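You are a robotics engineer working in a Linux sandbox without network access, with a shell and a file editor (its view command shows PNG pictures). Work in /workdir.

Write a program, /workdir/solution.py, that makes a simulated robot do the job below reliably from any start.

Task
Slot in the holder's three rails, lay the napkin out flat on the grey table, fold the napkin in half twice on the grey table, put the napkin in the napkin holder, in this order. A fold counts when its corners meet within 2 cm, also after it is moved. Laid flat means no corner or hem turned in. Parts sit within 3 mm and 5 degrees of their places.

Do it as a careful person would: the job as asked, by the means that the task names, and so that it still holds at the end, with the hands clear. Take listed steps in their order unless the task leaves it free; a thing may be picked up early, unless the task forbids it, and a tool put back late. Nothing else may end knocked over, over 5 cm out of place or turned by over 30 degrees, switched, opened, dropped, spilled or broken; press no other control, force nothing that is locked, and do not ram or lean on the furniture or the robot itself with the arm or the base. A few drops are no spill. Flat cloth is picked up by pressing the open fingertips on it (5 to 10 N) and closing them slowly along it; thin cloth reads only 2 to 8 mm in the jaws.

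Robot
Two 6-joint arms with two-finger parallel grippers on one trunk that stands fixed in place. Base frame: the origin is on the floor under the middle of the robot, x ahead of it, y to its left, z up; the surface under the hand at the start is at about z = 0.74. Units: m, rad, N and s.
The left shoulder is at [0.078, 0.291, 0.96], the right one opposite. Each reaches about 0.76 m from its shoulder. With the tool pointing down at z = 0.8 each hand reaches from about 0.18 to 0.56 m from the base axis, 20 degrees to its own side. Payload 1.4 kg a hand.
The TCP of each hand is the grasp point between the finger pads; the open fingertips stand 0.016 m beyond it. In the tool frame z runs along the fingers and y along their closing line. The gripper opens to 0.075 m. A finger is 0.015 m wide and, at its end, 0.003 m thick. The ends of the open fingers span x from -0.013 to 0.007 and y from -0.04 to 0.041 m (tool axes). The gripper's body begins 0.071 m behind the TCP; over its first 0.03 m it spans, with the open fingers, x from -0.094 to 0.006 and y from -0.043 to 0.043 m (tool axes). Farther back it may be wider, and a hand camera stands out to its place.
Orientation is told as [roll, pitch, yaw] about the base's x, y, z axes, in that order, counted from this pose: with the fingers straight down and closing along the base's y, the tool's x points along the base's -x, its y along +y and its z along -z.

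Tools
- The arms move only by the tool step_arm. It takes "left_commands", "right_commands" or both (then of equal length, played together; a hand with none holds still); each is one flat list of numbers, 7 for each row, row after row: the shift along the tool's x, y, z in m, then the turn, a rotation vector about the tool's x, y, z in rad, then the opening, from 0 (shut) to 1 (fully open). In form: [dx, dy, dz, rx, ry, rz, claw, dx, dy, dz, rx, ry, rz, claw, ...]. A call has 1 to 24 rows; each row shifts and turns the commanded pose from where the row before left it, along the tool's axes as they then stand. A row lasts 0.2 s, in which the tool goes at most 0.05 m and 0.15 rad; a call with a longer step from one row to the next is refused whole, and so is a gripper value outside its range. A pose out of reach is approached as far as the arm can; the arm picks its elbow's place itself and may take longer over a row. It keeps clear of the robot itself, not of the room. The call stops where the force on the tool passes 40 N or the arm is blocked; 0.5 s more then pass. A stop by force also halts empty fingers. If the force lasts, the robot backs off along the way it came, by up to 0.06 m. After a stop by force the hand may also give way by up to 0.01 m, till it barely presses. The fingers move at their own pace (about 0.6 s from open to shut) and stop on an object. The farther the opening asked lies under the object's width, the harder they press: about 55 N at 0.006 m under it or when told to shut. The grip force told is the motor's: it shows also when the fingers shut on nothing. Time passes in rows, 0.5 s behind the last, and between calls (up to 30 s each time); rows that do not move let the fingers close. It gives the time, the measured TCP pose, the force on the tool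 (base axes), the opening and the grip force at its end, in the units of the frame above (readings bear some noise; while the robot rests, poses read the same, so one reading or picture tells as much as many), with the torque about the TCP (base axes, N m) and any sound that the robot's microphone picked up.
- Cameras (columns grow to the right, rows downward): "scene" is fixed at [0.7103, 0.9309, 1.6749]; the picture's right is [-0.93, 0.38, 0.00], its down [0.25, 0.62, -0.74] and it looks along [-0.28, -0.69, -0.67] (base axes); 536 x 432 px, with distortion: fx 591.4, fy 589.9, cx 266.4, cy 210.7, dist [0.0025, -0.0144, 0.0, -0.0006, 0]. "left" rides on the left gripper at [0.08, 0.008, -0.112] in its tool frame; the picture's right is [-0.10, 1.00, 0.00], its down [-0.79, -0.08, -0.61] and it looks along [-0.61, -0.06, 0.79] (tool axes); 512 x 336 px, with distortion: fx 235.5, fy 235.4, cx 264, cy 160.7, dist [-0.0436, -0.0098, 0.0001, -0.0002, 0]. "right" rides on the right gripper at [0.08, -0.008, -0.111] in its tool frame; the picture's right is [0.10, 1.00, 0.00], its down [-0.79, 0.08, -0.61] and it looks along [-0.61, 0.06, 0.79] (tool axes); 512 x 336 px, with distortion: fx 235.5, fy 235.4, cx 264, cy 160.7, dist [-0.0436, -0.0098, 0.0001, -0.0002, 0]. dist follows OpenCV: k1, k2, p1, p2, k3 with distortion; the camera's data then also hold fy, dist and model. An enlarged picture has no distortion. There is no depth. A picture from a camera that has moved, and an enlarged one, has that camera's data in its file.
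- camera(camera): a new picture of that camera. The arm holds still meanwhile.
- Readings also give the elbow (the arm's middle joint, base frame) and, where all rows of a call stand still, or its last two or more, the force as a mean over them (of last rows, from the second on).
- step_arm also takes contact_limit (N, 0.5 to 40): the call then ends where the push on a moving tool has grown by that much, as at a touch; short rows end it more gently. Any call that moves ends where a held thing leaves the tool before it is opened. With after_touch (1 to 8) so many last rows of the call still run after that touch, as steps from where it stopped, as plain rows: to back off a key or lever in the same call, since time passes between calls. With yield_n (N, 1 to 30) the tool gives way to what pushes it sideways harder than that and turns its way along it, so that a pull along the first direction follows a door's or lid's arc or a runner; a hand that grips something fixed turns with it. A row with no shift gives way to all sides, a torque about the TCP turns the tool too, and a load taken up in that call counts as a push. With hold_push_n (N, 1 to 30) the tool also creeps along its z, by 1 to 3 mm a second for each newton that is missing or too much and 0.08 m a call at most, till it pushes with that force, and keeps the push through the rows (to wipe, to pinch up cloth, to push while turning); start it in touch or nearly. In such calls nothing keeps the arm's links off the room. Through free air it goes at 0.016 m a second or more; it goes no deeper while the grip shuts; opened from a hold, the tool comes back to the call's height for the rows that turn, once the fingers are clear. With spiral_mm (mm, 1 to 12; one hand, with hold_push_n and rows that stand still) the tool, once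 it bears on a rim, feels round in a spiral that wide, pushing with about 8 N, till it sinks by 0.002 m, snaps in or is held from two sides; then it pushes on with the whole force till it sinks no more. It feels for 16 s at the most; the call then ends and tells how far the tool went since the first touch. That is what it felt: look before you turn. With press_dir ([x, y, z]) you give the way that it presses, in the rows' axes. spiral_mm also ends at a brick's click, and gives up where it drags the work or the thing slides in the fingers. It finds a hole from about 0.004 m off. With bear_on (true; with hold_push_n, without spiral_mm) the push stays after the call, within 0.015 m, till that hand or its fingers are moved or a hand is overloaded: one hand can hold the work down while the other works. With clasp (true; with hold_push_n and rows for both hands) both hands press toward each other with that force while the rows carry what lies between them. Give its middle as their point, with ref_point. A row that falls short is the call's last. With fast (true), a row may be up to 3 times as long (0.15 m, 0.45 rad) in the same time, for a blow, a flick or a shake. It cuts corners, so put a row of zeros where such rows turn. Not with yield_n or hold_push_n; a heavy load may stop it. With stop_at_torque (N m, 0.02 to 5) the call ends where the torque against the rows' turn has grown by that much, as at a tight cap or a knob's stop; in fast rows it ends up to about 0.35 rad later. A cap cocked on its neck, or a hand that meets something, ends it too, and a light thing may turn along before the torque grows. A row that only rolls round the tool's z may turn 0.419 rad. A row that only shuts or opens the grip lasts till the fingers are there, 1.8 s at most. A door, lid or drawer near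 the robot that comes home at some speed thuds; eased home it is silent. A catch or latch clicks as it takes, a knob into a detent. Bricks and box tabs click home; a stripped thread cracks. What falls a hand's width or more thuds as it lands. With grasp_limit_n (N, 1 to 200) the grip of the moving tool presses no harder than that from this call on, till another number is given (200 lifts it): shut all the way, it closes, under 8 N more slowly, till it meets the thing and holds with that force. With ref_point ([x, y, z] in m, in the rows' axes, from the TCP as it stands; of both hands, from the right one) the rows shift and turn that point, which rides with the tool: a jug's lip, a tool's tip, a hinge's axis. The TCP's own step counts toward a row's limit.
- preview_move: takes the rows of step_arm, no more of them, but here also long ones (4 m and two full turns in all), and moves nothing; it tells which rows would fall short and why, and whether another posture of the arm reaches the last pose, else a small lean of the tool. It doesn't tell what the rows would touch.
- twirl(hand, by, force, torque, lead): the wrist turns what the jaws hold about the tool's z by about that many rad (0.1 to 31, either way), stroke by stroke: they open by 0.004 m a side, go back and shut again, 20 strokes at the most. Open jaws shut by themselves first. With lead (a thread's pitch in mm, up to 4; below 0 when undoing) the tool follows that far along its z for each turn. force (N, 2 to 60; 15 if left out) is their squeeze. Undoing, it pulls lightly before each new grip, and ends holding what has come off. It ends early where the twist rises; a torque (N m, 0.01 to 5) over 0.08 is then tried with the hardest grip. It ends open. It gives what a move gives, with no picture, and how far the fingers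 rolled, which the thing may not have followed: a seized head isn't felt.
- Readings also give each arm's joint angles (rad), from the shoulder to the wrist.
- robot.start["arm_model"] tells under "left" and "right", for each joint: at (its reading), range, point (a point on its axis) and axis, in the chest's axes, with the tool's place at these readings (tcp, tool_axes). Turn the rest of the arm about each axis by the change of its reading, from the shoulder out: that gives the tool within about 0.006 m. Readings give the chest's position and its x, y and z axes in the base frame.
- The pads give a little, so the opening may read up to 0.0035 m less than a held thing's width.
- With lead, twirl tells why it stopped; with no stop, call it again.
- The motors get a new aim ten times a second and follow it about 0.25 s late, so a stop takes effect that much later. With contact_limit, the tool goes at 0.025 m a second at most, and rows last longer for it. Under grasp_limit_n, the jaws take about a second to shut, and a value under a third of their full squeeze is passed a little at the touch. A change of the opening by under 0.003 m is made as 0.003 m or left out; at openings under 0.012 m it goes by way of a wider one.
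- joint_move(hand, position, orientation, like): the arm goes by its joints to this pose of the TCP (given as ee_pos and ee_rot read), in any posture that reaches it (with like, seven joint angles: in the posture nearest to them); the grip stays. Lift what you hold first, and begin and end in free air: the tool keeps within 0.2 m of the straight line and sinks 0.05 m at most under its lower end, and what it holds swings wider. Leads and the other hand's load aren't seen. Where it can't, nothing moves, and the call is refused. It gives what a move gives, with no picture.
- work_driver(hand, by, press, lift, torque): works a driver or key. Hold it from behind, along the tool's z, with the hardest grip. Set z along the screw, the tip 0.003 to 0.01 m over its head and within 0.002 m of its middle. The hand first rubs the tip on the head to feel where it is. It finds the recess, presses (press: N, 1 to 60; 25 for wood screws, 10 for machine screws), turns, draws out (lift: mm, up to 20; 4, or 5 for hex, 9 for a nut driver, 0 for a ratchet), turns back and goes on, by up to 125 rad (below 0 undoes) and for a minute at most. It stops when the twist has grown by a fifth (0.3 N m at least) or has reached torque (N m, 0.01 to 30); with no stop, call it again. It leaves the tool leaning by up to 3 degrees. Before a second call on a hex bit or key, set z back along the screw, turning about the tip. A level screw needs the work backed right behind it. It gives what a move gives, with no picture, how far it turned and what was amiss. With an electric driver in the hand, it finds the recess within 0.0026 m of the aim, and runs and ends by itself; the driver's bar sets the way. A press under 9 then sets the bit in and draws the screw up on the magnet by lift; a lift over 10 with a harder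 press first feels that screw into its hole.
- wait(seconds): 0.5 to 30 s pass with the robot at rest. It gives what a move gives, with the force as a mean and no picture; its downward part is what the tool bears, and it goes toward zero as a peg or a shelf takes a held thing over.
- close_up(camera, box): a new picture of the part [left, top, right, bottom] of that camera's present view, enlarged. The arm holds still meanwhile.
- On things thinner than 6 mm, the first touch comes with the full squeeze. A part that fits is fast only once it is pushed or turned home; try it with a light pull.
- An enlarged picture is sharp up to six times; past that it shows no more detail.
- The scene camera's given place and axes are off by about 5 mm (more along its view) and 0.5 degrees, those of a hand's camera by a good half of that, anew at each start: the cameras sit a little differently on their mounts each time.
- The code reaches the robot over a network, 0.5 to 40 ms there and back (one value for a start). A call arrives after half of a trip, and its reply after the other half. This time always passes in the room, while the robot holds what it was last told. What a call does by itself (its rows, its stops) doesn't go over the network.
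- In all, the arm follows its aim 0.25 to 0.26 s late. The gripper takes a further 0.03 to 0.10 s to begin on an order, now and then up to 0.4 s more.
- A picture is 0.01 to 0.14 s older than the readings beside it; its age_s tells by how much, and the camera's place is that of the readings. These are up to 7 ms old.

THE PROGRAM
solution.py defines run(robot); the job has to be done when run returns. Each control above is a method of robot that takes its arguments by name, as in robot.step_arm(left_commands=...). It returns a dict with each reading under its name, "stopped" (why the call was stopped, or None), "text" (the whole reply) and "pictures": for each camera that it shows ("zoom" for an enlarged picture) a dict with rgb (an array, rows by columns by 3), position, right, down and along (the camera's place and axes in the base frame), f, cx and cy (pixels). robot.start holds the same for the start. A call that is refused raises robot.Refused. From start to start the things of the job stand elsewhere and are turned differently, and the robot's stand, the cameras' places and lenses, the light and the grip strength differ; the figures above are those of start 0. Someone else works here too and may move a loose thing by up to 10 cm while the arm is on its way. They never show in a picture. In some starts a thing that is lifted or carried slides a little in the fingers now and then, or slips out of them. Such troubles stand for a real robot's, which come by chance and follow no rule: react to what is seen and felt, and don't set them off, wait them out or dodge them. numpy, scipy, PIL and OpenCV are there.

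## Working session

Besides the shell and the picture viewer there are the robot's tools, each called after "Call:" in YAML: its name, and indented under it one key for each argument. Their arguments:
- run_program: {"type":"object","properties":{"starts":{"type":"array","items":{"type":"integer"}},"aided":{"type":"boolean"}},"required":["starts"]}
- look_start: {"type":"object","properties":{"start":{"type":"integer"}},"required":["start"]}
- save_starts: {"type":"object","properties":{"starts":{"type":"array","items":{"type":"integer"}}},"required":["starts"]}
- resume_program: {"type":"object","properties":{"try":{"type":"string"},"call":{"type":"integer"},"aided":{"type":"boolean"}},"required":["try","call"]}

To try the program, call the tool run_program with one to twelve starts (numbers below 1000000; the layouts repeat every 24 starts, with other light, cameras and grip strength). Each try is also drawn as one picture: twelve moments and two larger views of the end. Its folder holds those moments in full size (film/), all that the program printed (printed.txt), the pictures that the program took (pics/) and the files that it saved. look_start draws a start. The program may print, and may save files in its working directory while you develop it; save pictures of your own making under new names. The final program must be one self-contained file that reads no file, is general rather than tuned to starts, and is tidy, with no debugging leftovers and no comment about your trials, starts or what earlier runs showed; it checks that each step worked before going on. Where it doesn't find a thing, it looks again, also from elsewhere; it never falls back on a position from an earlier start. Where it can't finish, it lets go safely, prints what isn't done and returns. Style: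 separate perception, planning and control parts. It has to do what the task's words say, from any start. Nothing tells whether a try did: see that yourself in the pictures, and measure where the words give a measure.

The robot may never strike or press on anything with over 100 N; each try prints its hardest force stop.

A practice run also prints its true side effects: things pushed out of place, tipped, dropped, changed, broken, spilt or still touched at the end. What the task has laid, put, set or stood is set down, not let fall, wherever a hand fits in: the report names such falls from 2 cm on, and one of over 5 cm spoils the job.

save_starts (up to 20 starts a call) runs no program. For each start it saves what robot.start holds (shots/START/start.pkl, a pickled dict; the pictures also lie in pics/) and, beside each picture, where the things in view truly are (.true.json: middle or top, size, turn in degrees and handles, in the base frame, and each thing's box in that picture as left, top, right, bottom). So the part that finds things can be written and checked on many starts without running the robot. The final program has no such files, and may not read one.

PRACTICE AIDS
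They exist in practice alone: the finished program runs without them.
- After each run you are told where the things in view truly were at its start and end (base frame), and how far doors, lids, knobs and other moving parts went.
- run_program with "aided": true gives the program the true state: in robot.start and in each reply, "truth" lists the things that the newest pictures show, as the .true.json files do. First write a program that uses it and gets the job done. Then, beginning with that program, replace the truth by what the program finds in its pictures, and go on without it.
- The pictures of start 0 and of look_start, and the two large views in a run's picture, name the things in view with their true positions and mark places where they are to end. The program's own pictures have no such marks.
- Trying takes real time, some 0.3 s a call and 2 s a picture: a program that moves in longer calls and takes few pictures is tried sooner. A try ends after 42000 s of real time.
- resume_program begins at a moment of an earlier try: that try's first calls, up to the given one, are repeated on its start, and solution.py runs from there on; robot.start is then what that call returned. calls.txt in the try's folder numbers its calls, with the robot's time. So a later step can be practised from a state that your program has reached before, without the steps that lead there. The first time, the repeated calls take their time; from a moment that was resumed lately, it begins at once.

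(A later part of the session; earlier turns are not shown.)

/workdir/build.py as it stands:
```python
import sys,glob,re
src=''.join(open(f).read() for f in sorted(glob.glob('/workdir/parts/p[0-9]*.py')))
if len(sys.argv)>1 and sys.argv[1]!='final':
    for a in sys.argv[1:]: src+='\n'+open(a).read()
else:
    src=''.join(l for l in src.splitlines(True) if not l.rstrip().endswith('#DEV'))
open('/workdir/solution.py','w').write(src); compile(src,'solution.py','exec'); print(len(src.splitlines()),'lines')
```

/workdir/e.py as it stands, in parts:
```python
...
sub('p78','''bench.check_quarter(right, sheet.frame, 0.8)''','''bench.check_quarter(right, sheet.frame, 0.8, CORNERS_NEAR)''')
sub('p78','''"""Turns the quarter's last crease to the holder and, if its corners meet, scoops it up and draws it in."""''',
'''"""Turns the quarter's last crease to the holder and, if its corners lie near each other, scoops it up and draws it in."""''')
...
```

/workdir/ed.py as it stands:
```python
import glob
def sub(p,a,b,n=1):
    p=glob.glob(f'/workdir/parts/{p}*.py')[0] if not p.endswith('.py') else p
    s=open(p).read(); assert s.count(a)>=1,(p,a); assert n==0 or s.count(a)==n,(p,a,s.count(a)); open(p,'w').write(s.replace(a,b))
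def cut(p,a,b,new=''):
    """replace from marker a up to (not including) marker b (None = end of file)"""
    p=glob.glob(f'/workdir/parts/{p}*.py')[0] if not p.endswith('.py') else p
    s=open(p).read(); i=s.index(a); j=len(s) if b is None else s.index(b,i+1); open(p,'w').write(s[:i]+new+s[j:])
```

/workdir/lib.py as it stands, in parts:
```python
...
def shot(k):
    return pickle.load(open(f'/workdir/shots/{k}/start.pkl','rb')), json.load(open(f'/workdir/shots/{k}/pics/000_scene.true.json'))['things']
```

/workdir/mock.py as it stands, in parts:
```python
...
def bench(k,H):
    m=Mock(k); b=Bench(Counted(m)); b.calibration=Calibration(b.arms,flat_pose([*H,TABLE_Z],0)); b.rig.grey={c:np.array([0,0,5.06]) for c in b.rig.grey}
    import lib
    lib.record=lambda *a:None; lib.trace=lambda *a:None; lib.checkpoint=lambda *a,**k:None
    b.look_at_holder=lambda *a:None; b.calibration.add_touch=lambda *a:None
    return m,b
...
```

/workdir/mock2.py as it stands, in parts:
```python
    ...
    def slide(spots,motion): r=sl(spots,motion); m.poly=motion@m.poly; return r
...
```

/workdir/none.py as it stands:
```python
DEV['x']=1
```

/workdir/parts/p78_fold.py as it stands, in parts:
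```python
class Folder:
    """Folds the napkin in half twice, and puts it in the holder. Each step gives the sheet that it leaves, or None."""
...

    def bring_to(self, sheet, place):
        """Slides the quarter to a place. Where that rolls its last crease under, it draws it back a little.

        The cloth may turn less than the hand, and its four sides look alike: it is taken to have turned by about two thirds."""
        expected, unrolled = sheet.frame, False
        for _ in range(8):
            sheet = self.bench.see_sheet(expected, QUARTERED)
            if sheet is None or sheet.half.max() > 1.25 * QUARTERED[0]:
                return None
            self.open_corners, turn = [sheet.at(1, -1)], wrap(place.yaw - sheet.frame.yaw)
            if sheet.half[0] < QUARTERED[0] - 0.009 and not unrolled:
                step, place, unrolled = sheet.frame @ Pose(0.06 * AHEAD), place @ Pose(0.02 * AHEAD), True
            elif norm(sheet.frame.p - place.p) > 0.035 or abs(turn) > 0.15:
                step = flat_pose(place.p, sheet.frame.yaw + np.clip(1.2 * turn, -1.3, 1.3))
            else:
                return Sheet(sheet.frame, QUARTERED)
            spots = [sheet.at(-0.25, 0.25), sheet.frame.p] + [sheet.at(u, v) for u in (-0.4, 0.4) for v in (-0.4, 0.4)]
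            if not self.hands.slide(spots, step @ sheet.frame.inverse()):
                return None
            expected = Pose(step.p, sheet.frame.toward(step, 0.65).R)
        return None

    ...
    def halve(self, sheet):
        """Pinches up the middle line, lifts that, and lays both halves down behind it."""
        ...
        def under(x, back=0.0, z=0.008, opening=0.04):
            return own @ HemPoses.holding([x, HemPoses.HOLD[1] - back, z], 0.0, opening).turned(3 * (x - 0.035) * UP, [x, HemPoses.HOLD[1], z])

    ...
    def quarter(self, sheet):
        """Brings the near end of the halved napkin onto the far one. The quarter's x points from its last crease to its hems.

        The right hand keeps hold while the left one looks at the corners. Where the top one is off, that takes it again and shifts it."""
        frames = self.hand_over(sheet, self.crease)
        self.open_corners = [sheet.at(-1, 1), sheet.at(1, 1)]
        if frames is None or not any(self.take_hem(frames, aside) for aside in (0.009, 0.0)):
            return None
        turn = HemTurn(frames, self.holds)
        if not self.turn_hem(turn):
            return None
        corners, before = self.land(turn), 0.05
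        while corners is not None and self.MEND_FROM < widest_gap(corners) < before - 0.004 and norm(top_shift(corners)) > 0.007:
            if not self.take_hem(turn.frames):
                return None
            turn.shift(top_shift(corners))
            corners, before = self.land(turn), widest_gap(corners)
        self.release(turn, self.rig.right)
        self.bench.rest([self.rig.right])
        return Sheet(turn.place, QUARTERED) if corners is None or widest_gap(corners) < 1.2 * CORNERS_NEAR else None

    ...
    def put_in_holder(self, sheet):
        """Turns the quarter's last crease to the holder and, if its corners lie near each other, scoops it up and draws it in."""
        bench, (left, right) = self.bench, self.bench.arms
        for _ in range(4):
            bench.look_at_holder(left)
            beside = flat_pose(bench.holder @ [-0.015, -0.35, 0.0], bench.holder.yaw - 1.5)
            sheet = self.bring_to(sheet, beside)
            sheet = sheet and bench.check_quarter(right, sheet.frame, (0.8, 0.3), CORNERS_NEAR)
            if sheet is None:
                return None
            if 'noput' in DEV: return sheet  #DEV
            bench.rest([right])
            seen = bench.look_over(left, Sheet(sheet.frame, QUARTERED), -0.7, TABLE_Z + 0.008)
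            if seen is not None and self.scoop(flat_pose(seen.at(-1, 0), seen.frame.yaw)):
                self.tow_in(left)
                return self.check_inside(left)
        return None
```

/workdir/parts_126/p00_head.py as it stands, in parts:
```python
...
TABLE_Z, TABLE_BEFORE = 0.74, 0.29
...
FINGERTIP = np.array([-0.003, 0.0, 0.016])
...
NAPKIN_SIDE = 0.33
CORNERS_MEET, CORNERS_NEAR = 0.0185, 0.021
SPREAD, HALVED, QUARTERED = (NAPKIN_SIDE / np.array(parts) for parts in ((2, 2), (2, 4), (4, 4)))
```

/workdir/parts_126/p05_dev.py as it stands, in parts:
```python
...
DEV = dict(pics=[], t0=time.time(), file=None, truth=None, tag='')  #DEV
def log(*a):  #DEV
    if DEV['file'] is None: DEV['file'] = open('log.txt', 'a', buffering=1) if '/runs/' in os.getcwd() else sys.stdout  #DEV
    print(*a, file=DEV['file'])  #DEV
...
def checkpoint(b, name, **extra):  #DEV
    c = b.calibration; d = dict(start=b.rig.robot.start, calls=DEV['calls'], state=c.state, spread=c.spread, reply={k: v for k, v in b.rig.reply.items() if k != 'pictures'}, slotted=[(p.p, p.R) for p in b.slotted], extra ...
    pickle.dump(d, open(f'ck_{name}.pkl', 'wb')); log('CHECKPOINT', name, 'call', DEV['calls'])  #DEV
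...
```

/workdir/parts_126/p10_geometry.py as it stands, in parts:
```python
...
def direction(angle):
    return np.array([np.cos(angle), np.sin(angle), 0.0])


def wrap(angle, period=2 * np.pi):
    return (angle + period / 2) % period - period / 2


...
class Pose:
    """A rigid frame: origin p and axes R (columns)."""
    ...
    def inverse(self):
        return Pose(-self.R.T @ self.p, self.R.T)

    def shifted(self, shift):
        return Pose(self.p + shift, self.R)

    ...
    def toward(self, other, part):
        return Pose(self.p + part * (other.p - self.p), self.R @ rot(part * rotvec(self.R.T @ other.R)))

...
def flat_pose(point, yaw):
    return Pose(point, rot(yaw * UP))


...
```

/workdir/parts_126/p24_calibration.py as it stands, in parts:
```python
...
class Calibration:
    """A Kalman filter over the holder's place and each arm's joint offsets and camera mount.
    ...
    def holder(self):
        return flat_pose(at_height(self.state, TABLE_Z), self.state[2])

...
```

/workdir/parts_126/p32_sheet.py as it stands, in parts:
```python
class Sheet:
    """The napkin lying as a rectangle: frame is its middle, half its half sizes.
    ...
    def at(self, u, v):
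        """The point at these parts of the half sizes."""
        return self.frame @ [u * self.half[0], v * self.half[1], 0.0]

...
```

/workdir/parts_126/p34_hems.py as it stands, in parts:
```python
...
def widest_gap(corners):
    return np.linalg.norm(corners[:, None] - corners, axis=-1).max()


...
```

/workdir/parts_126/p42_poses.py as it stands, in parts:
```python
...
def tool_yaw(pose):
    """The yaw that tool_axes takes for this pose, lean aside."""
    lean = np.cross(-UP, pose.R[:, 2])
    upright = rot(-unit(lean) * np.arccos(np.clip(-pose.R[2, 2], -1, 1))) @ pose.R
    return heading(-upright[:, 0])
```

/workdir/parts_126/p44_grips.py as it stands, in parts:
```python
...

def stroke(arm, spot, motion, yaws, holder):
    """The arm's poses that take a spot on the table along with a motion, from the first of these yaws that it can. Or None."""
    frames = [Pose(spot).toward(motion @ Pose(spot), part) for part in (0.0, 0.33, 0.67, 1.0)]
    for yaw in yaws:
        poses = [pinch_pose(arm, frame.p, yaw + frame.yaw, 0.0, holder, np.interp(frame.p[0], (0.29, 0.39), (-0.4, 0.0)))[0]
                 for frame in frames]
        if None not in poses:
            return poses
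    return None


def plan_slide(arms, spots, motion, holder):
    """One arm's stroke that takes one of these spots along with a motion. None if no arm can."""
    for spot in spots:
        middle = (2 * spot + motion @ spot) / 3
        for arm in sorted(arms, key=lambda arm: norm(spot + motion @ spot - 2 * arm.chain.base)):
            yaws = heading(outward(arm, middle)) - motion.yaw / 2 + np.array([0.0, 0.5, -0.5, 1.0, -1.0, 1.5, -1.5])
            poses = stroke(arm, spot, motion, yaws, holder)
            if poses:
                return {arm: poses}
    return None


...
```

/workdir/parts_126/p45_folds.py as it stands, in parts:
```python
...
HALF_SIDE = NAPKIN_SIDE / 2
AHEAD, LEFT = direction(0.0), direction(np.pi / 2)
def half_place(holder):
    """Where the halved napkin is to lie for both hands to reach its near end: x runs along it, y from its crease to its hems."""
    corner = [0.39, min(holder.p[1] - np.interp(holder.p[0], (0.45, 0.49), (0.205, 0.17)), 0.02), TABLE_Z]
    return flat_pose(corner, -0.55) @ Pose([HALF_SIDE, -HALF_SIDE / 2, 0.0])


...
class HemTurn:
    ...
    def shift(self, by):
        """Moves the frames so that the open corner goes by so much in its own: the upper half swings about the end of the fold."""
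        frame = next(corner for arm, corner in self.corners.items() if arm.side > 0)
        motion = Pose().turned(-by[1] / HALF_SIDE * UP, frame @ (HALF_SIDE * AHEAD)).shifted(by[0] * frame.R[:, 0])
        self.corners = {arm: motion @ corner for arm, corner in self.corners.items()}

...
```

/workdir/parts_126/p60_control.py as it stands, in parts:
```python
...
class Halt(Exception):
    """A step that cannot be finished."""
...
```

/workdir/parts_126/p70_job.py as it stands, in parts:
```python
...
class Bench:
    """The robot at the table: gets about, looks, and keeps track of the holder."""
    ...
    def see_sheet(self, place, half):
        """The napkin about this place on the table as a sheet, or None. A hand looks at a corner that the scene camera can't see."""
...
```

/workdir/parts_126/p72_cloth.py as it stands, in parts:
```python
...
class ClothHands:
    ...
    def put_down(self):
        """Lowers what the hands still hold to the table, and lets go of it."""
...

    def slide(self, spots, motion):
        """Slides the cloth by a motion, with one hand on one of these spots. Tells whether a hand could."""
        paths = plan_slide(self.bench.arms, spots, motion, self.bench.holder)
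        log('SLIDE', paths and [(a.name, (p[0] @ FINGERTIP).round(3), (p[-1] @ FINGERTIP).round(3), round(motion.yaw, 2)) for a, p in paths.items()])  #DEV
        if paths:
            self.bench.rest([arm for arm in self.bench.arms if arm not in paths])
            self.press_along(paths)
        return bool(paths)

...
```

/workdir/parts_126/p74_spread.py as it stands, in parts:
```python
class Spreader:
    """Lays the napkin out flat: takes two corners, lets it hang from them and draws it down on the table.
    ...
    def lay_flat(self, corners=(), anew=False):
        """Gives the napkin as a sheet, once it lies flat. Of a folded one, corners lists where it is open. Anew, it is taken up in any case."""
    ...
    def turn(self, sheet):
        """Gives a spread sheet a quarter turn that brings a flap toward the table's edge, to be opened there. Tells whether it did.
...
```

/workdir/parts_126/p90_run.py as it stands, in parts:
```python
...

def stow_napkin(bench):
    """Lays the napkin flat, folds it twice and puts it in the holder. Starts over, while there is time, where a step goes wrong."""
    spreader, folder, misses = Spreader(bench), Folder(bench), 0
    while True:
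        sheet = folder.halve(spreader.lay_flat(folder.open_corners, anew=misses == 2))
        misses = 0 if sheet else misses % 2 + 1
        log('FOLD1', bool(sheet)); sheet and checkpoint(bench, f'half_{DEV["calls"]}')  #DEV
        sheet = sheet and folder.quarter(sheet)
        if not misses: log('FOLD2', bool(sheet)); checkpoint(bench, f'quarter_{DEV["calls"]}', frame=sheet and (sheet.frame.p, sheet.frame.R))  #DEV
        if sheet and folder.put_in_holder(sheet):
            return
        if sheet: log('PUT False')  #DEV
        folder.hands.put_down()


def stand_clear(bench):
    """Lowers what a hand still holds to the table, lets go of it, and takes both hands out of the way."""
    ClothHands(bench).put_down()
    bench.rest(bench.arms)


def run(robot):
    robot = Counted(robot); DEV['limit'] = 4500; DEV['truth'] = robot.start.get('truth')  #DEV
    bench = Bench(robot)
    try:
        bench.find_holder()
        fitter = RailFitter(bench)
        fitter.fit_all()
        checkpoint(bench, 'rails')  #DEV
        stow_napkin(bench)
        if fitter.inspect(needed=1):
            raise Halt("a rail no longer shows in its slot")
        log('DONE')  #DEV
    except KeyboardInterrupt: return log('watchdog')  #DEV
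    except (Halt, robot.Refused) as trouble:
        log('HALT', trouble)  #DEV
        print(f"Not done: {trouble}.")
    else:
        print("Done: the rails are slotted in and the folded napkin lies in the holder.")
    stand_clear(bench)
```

```bash
cd /workdir && python - <<'E'
from ed import *
sub('p44','''def stroke(arm, spot, motion, yaws, holder):
    """The arm's poses that take a spot on the table along with a motion, from the first of these yaws that it can. Or None."""
    frames = [Pose(spot).toward(motion @ Pose(spot), part) for part in (0.0, 0.33, 0.67, 1.0)]
''','''def stroke(arm, spot, motion, yaws, holder, then=None):
    """The arm's poses that take a spot on the table along with a motion, and then on by a shift. None if it can't.

    It begins at the first of these yaws that will do."""
    frames = [Pose(spot).toward(motion @ Pose(spot), part) for part in (0.0, 0.33, 0.67, 1.0)]
    frames += [frames[-1].shifted(part * then) for part in (0.33, 0.67, 1.0) if then is not None]
''')
sub('p44','''def plan_slide(arms, spots, motion, holder):
    """One arm's stroke that takes one of these spots along with a motion. None if no arm can."""''','''def plan_slide(arms, spots, motion, holder, then=None):
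    """One arm's stroke that takes one of these spots along with a motion, and then on by a shift. None if no arm can."""''')
sub('p44','poses = stroke(arm, spot, motion, yaws, holder)\n','poses = stroke(arm, spot, motion, yaws, holder, then)\n')
sub('p72','''    def slide(self, spots, motion):
        """Slides the cloth by a motion, with one hand on one of these spots. Tells whether a hand could."""
        paths = plan_slide(self.bench.arms, spots, motion, self.bench.holder)''','''    def slide(self, spots, motion, then=None):
        """Slides the cloth by a motion and then on by a shift, with one hand on one of these spots. Tells whether a hand could."""
        paths = plan_slide(self.bench.arms, spots, motion, self.bench.holder, then)''')
sub('p78','''    def bring_to(self, sheet, place):''','''    def slide_to(self, sheet, place, then=None):
        """Slides the quarter to a place, and then on by a shift, in one stroke. Tells whether a hand could."""
        spots = [sheet.at(-0.25, 0.25), sheet.frame.p] + [sheet.at(u, v) for u in (-0.4, 0.4) for v in (-0.4, 0.4)]
        motion, edge = place @ sheet.frame.inverse(), self.bench.holder.p[0] - TABLE_BEFORE
        return self.hands.slide([spot for spot in spots if (motion @ spot)[0] > edge + 0.06], motion, then)

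    def comb_corner(self, sheet):
        """Slides the quarter's open corner out over the table's edge and back, which opens it where it is tucked under."""
        sheet = self.bench.see_sheet(sheet.frame, QUARTERED)
        if sheet is None or sheet.half.max() > 1.25 * QUARTERED[0]:
            return None
        yaw = sheet.frame.yaw + np.clip(wrap(-2.25 - sheet.frame.yaw), -1.3, 1.3)
        out, back = flat_pose(self.bench.holder.p + [0.055 - TABLE_BEFORE, -0.35, 0.0], yaw), 0.2 * AHEAD
        return Sheet(out.shifted(back), QUARTERED) if self.slide_to(sheet, out, back) else sheet

    def bring_to(self, sheet, place):''')
sub('p78','''            spots = [sheet.at(-0.25, 0.25), sheet.frame.p] + [sheet.at(u, v) for u in (-0.4, 0.4) for v in (-0.4, 0.4)]
            if not self.hands.slide(spots, step @ sheet.frame.inverse()):
''','''            if not self.slide_to(sheet, step):
''')
sub('p78','''        return Sheet(turn.place, QUARTERED) if corners is None or widest_gap(corners) < 1.2 * CORNERS_NEAR else None''',
'''        return self.comb_corner(Sheet(turn.place, QUARTERED)) if corners is None or widest_gap(corners) < CORNERS_NEAR else None''')
sub('p78','(0.8, 0.3), CORNERS_NEAR)','(0.8, 0.3), CORNERS_MEET)')
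sub('p78',"if its corners lie near each other, scoops","if its corners meet, scoops")
sub('p00','0.0185, 0.021','0.0185, 0.024')
cut('p90','def stow_napkin','def stand_clear','''def stow_napkin(bench):
    """Lays the napkin flat, folds it twice and puts it in the holder. Starts over, while there is time, where a step goes wrong."""
    spreader, folder, misses = Spreader(bench), Folder(bench), 0
    for _ in range(20):
        try:
            sheet = folder.halve(spreader.lay_flat(folder.open_corners, anew=misses == 2))
            misses = 0 if sheet else misses % 2 + 1
            log('FOLD1', bool(sheet)); sheet and checkpoint(bench, f'half_{DEV["calls"]}')  #DEV
            sheet = sheet and folder.quarter(sheet)
            if not misses: log('FOLD2', bool(sheet)); checkpoint(bench, f'quarter_{DEV["calls"]}', frame=sheet and (sheet.frame.p, sheet.frame.R))  #DEV
            if sheet and folder.put_in_holder(sheet):
                return
            if sheet: log('PUT False')  #DEV
        except (ValueError, IndexError) as trouble:
            import traceback; log('ERROR', traceback.format_exc())  #DEV
            print(f"The napkin could not be made out ({trouble}); starting over with it.")
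        folder.hands.put_down()
    raise Halt("the folds did not come out true")


''')
sub('p90','''    bench = Bench(robot)
    try:
''','''    bench, undone = Bench(robot), "the rails and the napkin"
    try:
''')
sub('p90','''        stow_napkin(bench)
        if fitter''','''        undone = "folding the napkin and putting it in the holder"
        stow_napkin(bench)
        undone = "the rails"
        if fitter''')
sub('p90','print(f"Not done: {trouble}.")','print(f"Not done: {undone}, as {trouble}.")')
E
cat parts/p90_run.py | sed -n 26,60p; grep -n "Halt(" parts/p*.py | cut -c1-160; grep -n -B1 -A6 "def glitter" parts/p20_view.py; cat mock2.py | head -30
```

```text
def stand_clear(bench):
    """Lowers what a hand still holds to the table, lets go of it, and takes both hands out of the way."""
    ClothHands(bench).put_down()
    bench.rest(bench.arms)


def run(robot):
    robot = Counted(robot); DEV['limit'] = 4500; DEV['truth'] = robot.start.get('truth')  #DEV
    bench, undone = Bench(robot), "the rails and the napkin"
    try:
        bench.find_holder()
        fitter = RailFitter(bench)
        fitter.fit_all()
        checkpoint(bench, 'rails')  #DEV
        undone = "folding the napkin and putting it in the holder"
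        stow_napkin(bench)
        undone = "the rails"
        if fitter.inspect(needed=1):
            raise Halt("a rail no longer shows in its slot")
        log('DONE')  #DEV
    except KeyboardInterrupt: return log('watchdog')  #DEV
    except (Halt, robot.Refused) as trouble:
        log('HALT', trouble)  #DEV
        print(f"Not done: {undone}, as {trouble}.")
    else:
        print("Done: the rails are slotted in and the folded napkin lies in the holder.")
    stand_clear(bench)
parts/p60_control.py:7:class Halt(Exception):
parts/p70_job.py:81:        raise Halt("the holder was lost from sight")
parts/p70_job.py:89:            raise Halt("the holder was not found")
parts/p70_job.py:201:        raise Halt("the napkin was not found")
parts/p74_spread.py:23:                raise Halt("the napkin is not laid out, folded and put in the holder")
parts/p74_spread.py:252:            raise Halt("the napkin lies out of reach")
parts/p76_rails.py:34:        raise Halt("the rails are not all slotted in")
parts/p76_rails.py:92:        raise Halt("a rail was not found")
parts/p76_rails.py:148:            raise Halt("there is no room to stand a rail on the table")
parts/p90_run.py:24:    raise Halt("the folds did not come out true")
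parts/p90_run.py:45:            raise Halt("a rail no longer shows in its slot")
123-    @property
124:    def glitter(self):
125-        return cv2.GaussianBlur(np.abs(self.light - cv2.GaussianBlur(self.light, (0, 0), 1.6)), (0, 0), 1.2)
126-
127-    @property
128-    def copper(self):
129-        return np.clip(self.red, -0.05, 0.3) * (self.blue < 0.1) * (self.blue > -0.4) * np.minimum(np.exp(self.light + 0.7), 1)
130-
from mock import *
import lib
for H in eval(sys.argv[1]):
    m,b=bench(0,H); f=Folder(b); b.rest(b.arms); lib.DEV['judge']=lambda *a:True
    lib.cloth_across=lambda *a:np.array([-.01,.01]); lib.outer_corner=lambda *a:None; pass
    sl=f.hands.slide
    def slide(spots,motion): r=sl(spots,motion); m.poly=motion@m.poly; return r
    f.hands.slide=slide
    def wrapm(name,half,get=lambda r,*a:r):
        o=getattr(f,name)
        def g(*a): r=o(*a); m.poly=rect(get(r,*a),half); print(H,name,round(m.t),round(m.mingap,3),round(m.minstand,3)); m.mingap=m.minstand=1; return r
        setattr(f,name,g)
    wrapm('turn_hem',QUARTERED); wrapm('tow_in',QUARTERED); wrapm('lay',HALVED,lambda *a:half_place(b.holder))
    fr=flat_pose(Spreader(b).place(.44,0),0); m.poly=rect(fr,SPREAD)
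    s=f.halve(b.check_sheet(fr,SPREAD)); s=f.quarter(s); print(f.put_in_holder(s))
```

```bash
cd /workdir && python - <<'E'
from ed import *
cut('p20','    @property\n    def glitter','    @property\n    def copper','')
sub('p74','raise Halt("the napkin is not laid out, folded and put in the holder")','raise Halt("the time for it has run out")')
sub('p76','raise Halt("the rails are not all slotted in")','raise Halt("a rail would not go into its slot")')
E
sed -n 1,60p parts/p74_spread.py; cat > t91.py <<'E'
from lib import *
class R: Refused=Exception; start=shot(0)[0]
b=Bench(R())
for H in [(.54,.255),(.54,.305),(.54,.155),(.49,.305),(.49,.105),(.44,.205),(.44,.155),(.44,.305),(.44,.105),(.59,.205)]:
    h=flat_pose([*H,TABLE_Z],0); b.calibration=Calibration(b.arms,h); F=Folder(b)
    hp=half_place(h); c=hp@[-HALF_SIDE,HALF_SIDE/2,0]
    fr=flat_pose(c+[.02,-.015,0],-.3)@flat_pose([HALF_SIDE/2,-HALF_SIDE/2,0],np.pi)
    b.see_sheet=lambda p,half:Sheet(p,half); b.rest=lambda *a:None
    F.hands.press_along=lambda paths:[print('  ',a.name,[((p@FINGERTIP)[:2].round(3).tolist(),round(tool_yaw(p),2),round(float(np.arccos(-p.R[2,2])),1)) for p in ps]) for a,ps in paths.items()]
    t=time.time(); s=F.comb_corner(Sheet(fr,QUARTERED)); print(H,s.frame.p,round(s.frame.yaw,2),round(time.time()-t,1))
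E
python t91.py | grep -v ^SLIDE
```

```text
class Spreader:
    """Lays the napkin out flat: takes two corners, lets it hang from them and draws it down on the table.

    The pinched hem lands turned in. It is slid over the table's edge, where it falls open, and drawn back."""

    HANG, FREE = 0.32, NAPKIN_SIDE - Grip.CREST - 0.031
    ACROSS = direction(np.pi / 2)
    TRIANGLE = ((0.365, 0.28, 0.8), (0.245, 0.21, 0.6), (0.165, 0.16, 0.3), (0.08, 0.08, -0.1), (0.0, 0.012, -0.5))
    ONE_LAYER, SKEW = 0.00235, 0.005

    def __init__(self, bench):
        self.bench, self.rig, self.hands = bench, bench.rig, ClothHands(bench)
        self.shun, self.slides, self.combs, self.turns, self.pulls = [], 0, 0, 0, 0

    def lay_flat(self, corners=(), anew=False):
        """Gives the napkin as a sheet, once it lies flat. Of a folded one, corners lists where it is open. Anew, it is taken up in any case."""
        bench, best, stale = self.bench, 0.0, 0
        self.shun, self.combs, self.turns, self.slides, self.pulls = [(corner, -5.0) for corner in corners], 2, 0, 0, 0
        for number in itertools.count():
            if bench.out_of_time():
                raise Halt("the time for it has run out")
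            sheet = None if anew and number == 0 else bench.see_sheet(Pose(self.middle), SPREAD)
            if sheet is not None and (self.square(sheet) or self.true_up(sheet)):
                continue
            if sheet is not None and sheet.is_neat(SPREAD):
                checkpoint(bench, f'flat_{DEV["calls"]}'); log('FLAT'); log('SKEW', round(sheet.skew * 1000))  #DEV
                return Sheet(sheet.frame, SPREAD)
            DEV['tag'] = f'survey{number}'  #DEV
            napkin, self.pulls = bench.find_napkin(self.middle), 0
            checkpoint(bench, f'round_{DEV["calls"]}')  #DEV
            share = napkin.area / NAPKIN_SIDE ** 2
            log(f'AREA {share:.2f}')  #DEV
            if self.take_out(napkin, number) or self.comb(napkin) or share > 0.85 and self.turn(sheet):
                continue
            if share < 0.6 or stale > (2 if best < 0.88 else 6):
                self.unfurl(napkin)
                best, stale = 0.0, 0
            elif self.take_hem(napkin):
                best, stale = (share, 0) if share > best + 0.04 else (best, stale + 1)
            if self.hands.holding():
                log('TOW')  #DEV
                self.tow(max(self.hands.holding(), key=lambda arm: arm.width))

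    def take_out(self, napkin, number):
        """Tows a napkin that lies in the holder out onto the table. Tells whether it lay there."""
        bench, arm, holder = self.bench, self.rig.left, self.bench.holder
        if np.abs(holder.inverse() @ napkin.centre)[:2].max() > BASE_HALF - 0.02:
            return False
        spot = np.clip(holder.inverse() @ napkin.spots(direction(-2.36 + 1.2 * np.sin(2 * number)))[0], -0.065, 0.065)
        raised = pinch_pose(arm, holder @ at_height(spot, POST_TOP), heading(outward(arm, holder.p)), 0.8, holder)[0]
        log('TAKEOUT', spot, raised is not None)  #DEV
        if raised is None:
            return False
        pose = raised.shifted((BASE_TOP - POST_TOP) * UP)
        bench.rest([self.rig.right])
        bench.travel({arm: hovering(pose)}, Grip.NARROW)
        if not self.hands.pinch({arm: pose}, Grip.NARROW + 0.01 * (number % 2)):
            self.rig.go(arm, arm.goal.shifted(0.14 * UP), speed=0.02, free=False)
  cal chi 0.0 err [0. 0. 0.]
  cal chi 0.0 err [0. 0. 0.]
   right [([0.478, -0.124], -0.13, 0.0), ([0.431, -0.113], 0.26, 0.0), ([0.382, -0.102], 0.67, 0.0), ([0.334, -0.092], 1.06, 0.2), ([0.4, -0.092], 1.06, 0.0), ([0.468, -0.092], 1.06, 0.0), ([0.534, -0.092], 1.06, 0.2)]
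(0.54, 0.255) [ 0.505 -0.095  0.74 ] -2.25 0.0
  cal chi 0.0 err [0. 0. 0.]
  cal chi 0.0 err [0. 0. 0.]
   right [([0.478, -0.124], -0.09, 0.0), ([0.431, -0.097], 0.3, 0.0), ([0.382, -0.069], 0.7, 0.0), ([0.334, -0.042], 1.1, 0.2), ([0.4, -0.042], 1.1, 0.0), ([0.468, -0.042], 1.1, 0.0), ([0.534, -0.042], 1.1, 0.3)]
(0.54, 0.305) [ 0.505 -0.045  0.74 ] -2.25 0.0
  cal chi 0.0 err [0. 0. 0.]
  cal chi 0.0 err [0. 0. 0.]
   right [([0.478, -0.159], -0.26, 0.0), ([0.431, -0.17], 0.14, 0.0), ([0.382, -0.181], 0.54, 0.0), ([0.334, -0.192], 0.93, 0.2), ([0.4, -0.192], 0.93, 0.0), ([0.468, -0.192], 0.93, 0.0), ([0.534, -0.192], 0.93, 0.0)]
(0.54, 0.155) [ 0.505 -0.195  0.74 ] -2.25 0.0
  cal chi 0.0 err [0. 0. 0.]
  cal chi 0.0 err [0. 0. 0.]
   right [([0.478, -0.124], -0.07, 0.0), ([0.414, -0.097], 0.32, 0.0), ([0.348, -0.069], 0.72, 0.2), ([0.284, -0.042], 1.12, 0.4), ([0.35, -0.042], 1.12, 0.2), ([0.418, -0.042], 1.12, 0.0), ([0.484, -0.042], 1.12, 0.1)]
(0.49, 0.305) [ 0.455 -0.045  0.74 ] -2.25 0.0
  cal chi 0.0 err [0. 0. 0.]
  cal chi 0.0 err [0. 0. 0.]
   right [([0.478, -0.209], -0.37, 0.0), ([0.414, -0.22], 0.02, 0.0), ([0.348, -0.231], 0.43, 0.2), ([0.284, -0.242], 0.82, 0.4), ([0.35, -0.242], 0.82, 0.2), ([0.418, -0.242], 0.82, 0.0), ([0.484, -0.242], 0.82, 0.0)]
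(0.49, 0.105) [ 0.455 -0.245  0.74 ] -2.25 0.0
  cal chi 0.0 err [0. 0. 0.]
  cal chi 0.0 err [0. 0. 0.]
   right [([0.478, -0.144], -0.16, 0.0), ([0.398, -0.143], 0.23, 0.0), ([0.315, -0.143], 0.64, 0.3), ([0.234, -0.142], 1.03, 0.4), ([0.3, -0.142], 1.03, 0.4), ([0.368, -0.142], 1.03, 0.1), ([0.434, -0.142], 1.03, 0.0)]
(0.44, 0.205) [ 0.405 -0.145  0.74 ] -2.25 0.0
  cal chi 0.0 err [0. 0. 0.]
  cal chi 0.0 err [0. 0. 0.]
   right [([0.478, -0.194], -0.29, 0.0), ([0.398, -0.193], 0.1, 0.0), ([0.315, -0.193], 0.51, 0.3), ([0.234, -0.192], 0.9, 0.4), ([0.3, -0.192], 0.9, 0.4), ([0.368, -0.192], 0.9, 0.1), ([0.434, -0.192], 0.9, 0.0)]
(0.44, 0.155) [ 0.405 -0.195  0.74 ] -2.25 0.0
  cal chi 0.0 err [0. 0. 0.]
  cal chi 0.0 err [0. 0. 0.]
   right [([0.478, -0.124], -0.05, 0.0), ([0.398, -0.097], 0.34, 0.0), ([0.315, -0.069], 0.75, 0.3), ([0.234, -0.042], 1.14, 0.4), ([0.3, -0.042], 1.14, 0.4), ([0.368, -0.042], 1.14, 0.1), ([0.434, -0.042], 1.14, 0.0)]
(0.44, 0.305) [ 0.405 -0.045  0.74 ] -2.25 0.0
  cal chi 0.0 err [0. 0. 0.]
  cal chi 0.0 err [0. 0. 0.]
   right [([0.478, -0.244], -0.43, 0.0), ([0.398, -0.243], -0.04, 0.0), ([0.315, -0.243], 0.37, 0.3), ([0.234, -0.242], 0.76, 0.4), ([0.3, -0.242], 0.76, 0.4), ([0.368, -0.242], 0.76, 0.1), ([0.434, -0.242], 0.76, 0.0)]
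(0.44, 0.105) [ 0.405 -0.245  0.74 ] -2.25 0.0
  cal chi 0.0 err [0. 0. 0.]
  cal chi 0.0 err [0. 0. 0.]
   right [([0.478, -0.124], -0.18, 0.0), ([0.447, -0.13], 0.21, 0.0), ([0.415, -0.136], 0.62, 0.0), ([0.384, -0.142], 1.01, 0.0), ([0.45, -0.142], 1.01, 0.0), ([0.518, -0.142], 1.01, 0.0), ([0.584, -0.142], 1.01, 0.3)]
(0.59, 0.205) [ 0.555 -0.145  0.74 ] -2.25 0.0
```

```bash
cd /workdir && python - <<'E'
from ed import *
sub('p78','np.clip(wrap(-2.25 - sheet.frame.yaw), -1.3, 1.3)','np.clip(wrap(-2.0 - sheet.frame.yaw), -1.6, 1.6)')
sub('p78','[0.055 - TABLE_BEFORE, -0.35, 0.0], yaw), 0.2 * AHEAD','[0.052 - TABLE_BEFORE, -0.33, 0.0], yaw), 0.15 * direction(-0.15)')
sub('p90',"DEV['limit'] = 4500","DEV['limit'] = 2700")
E
python t91.py | grep -v "^SLIDE\|cal chi" | cut -c1-150 | grep -c right; python build.py none.py
```

```text
10
3321 lines
```

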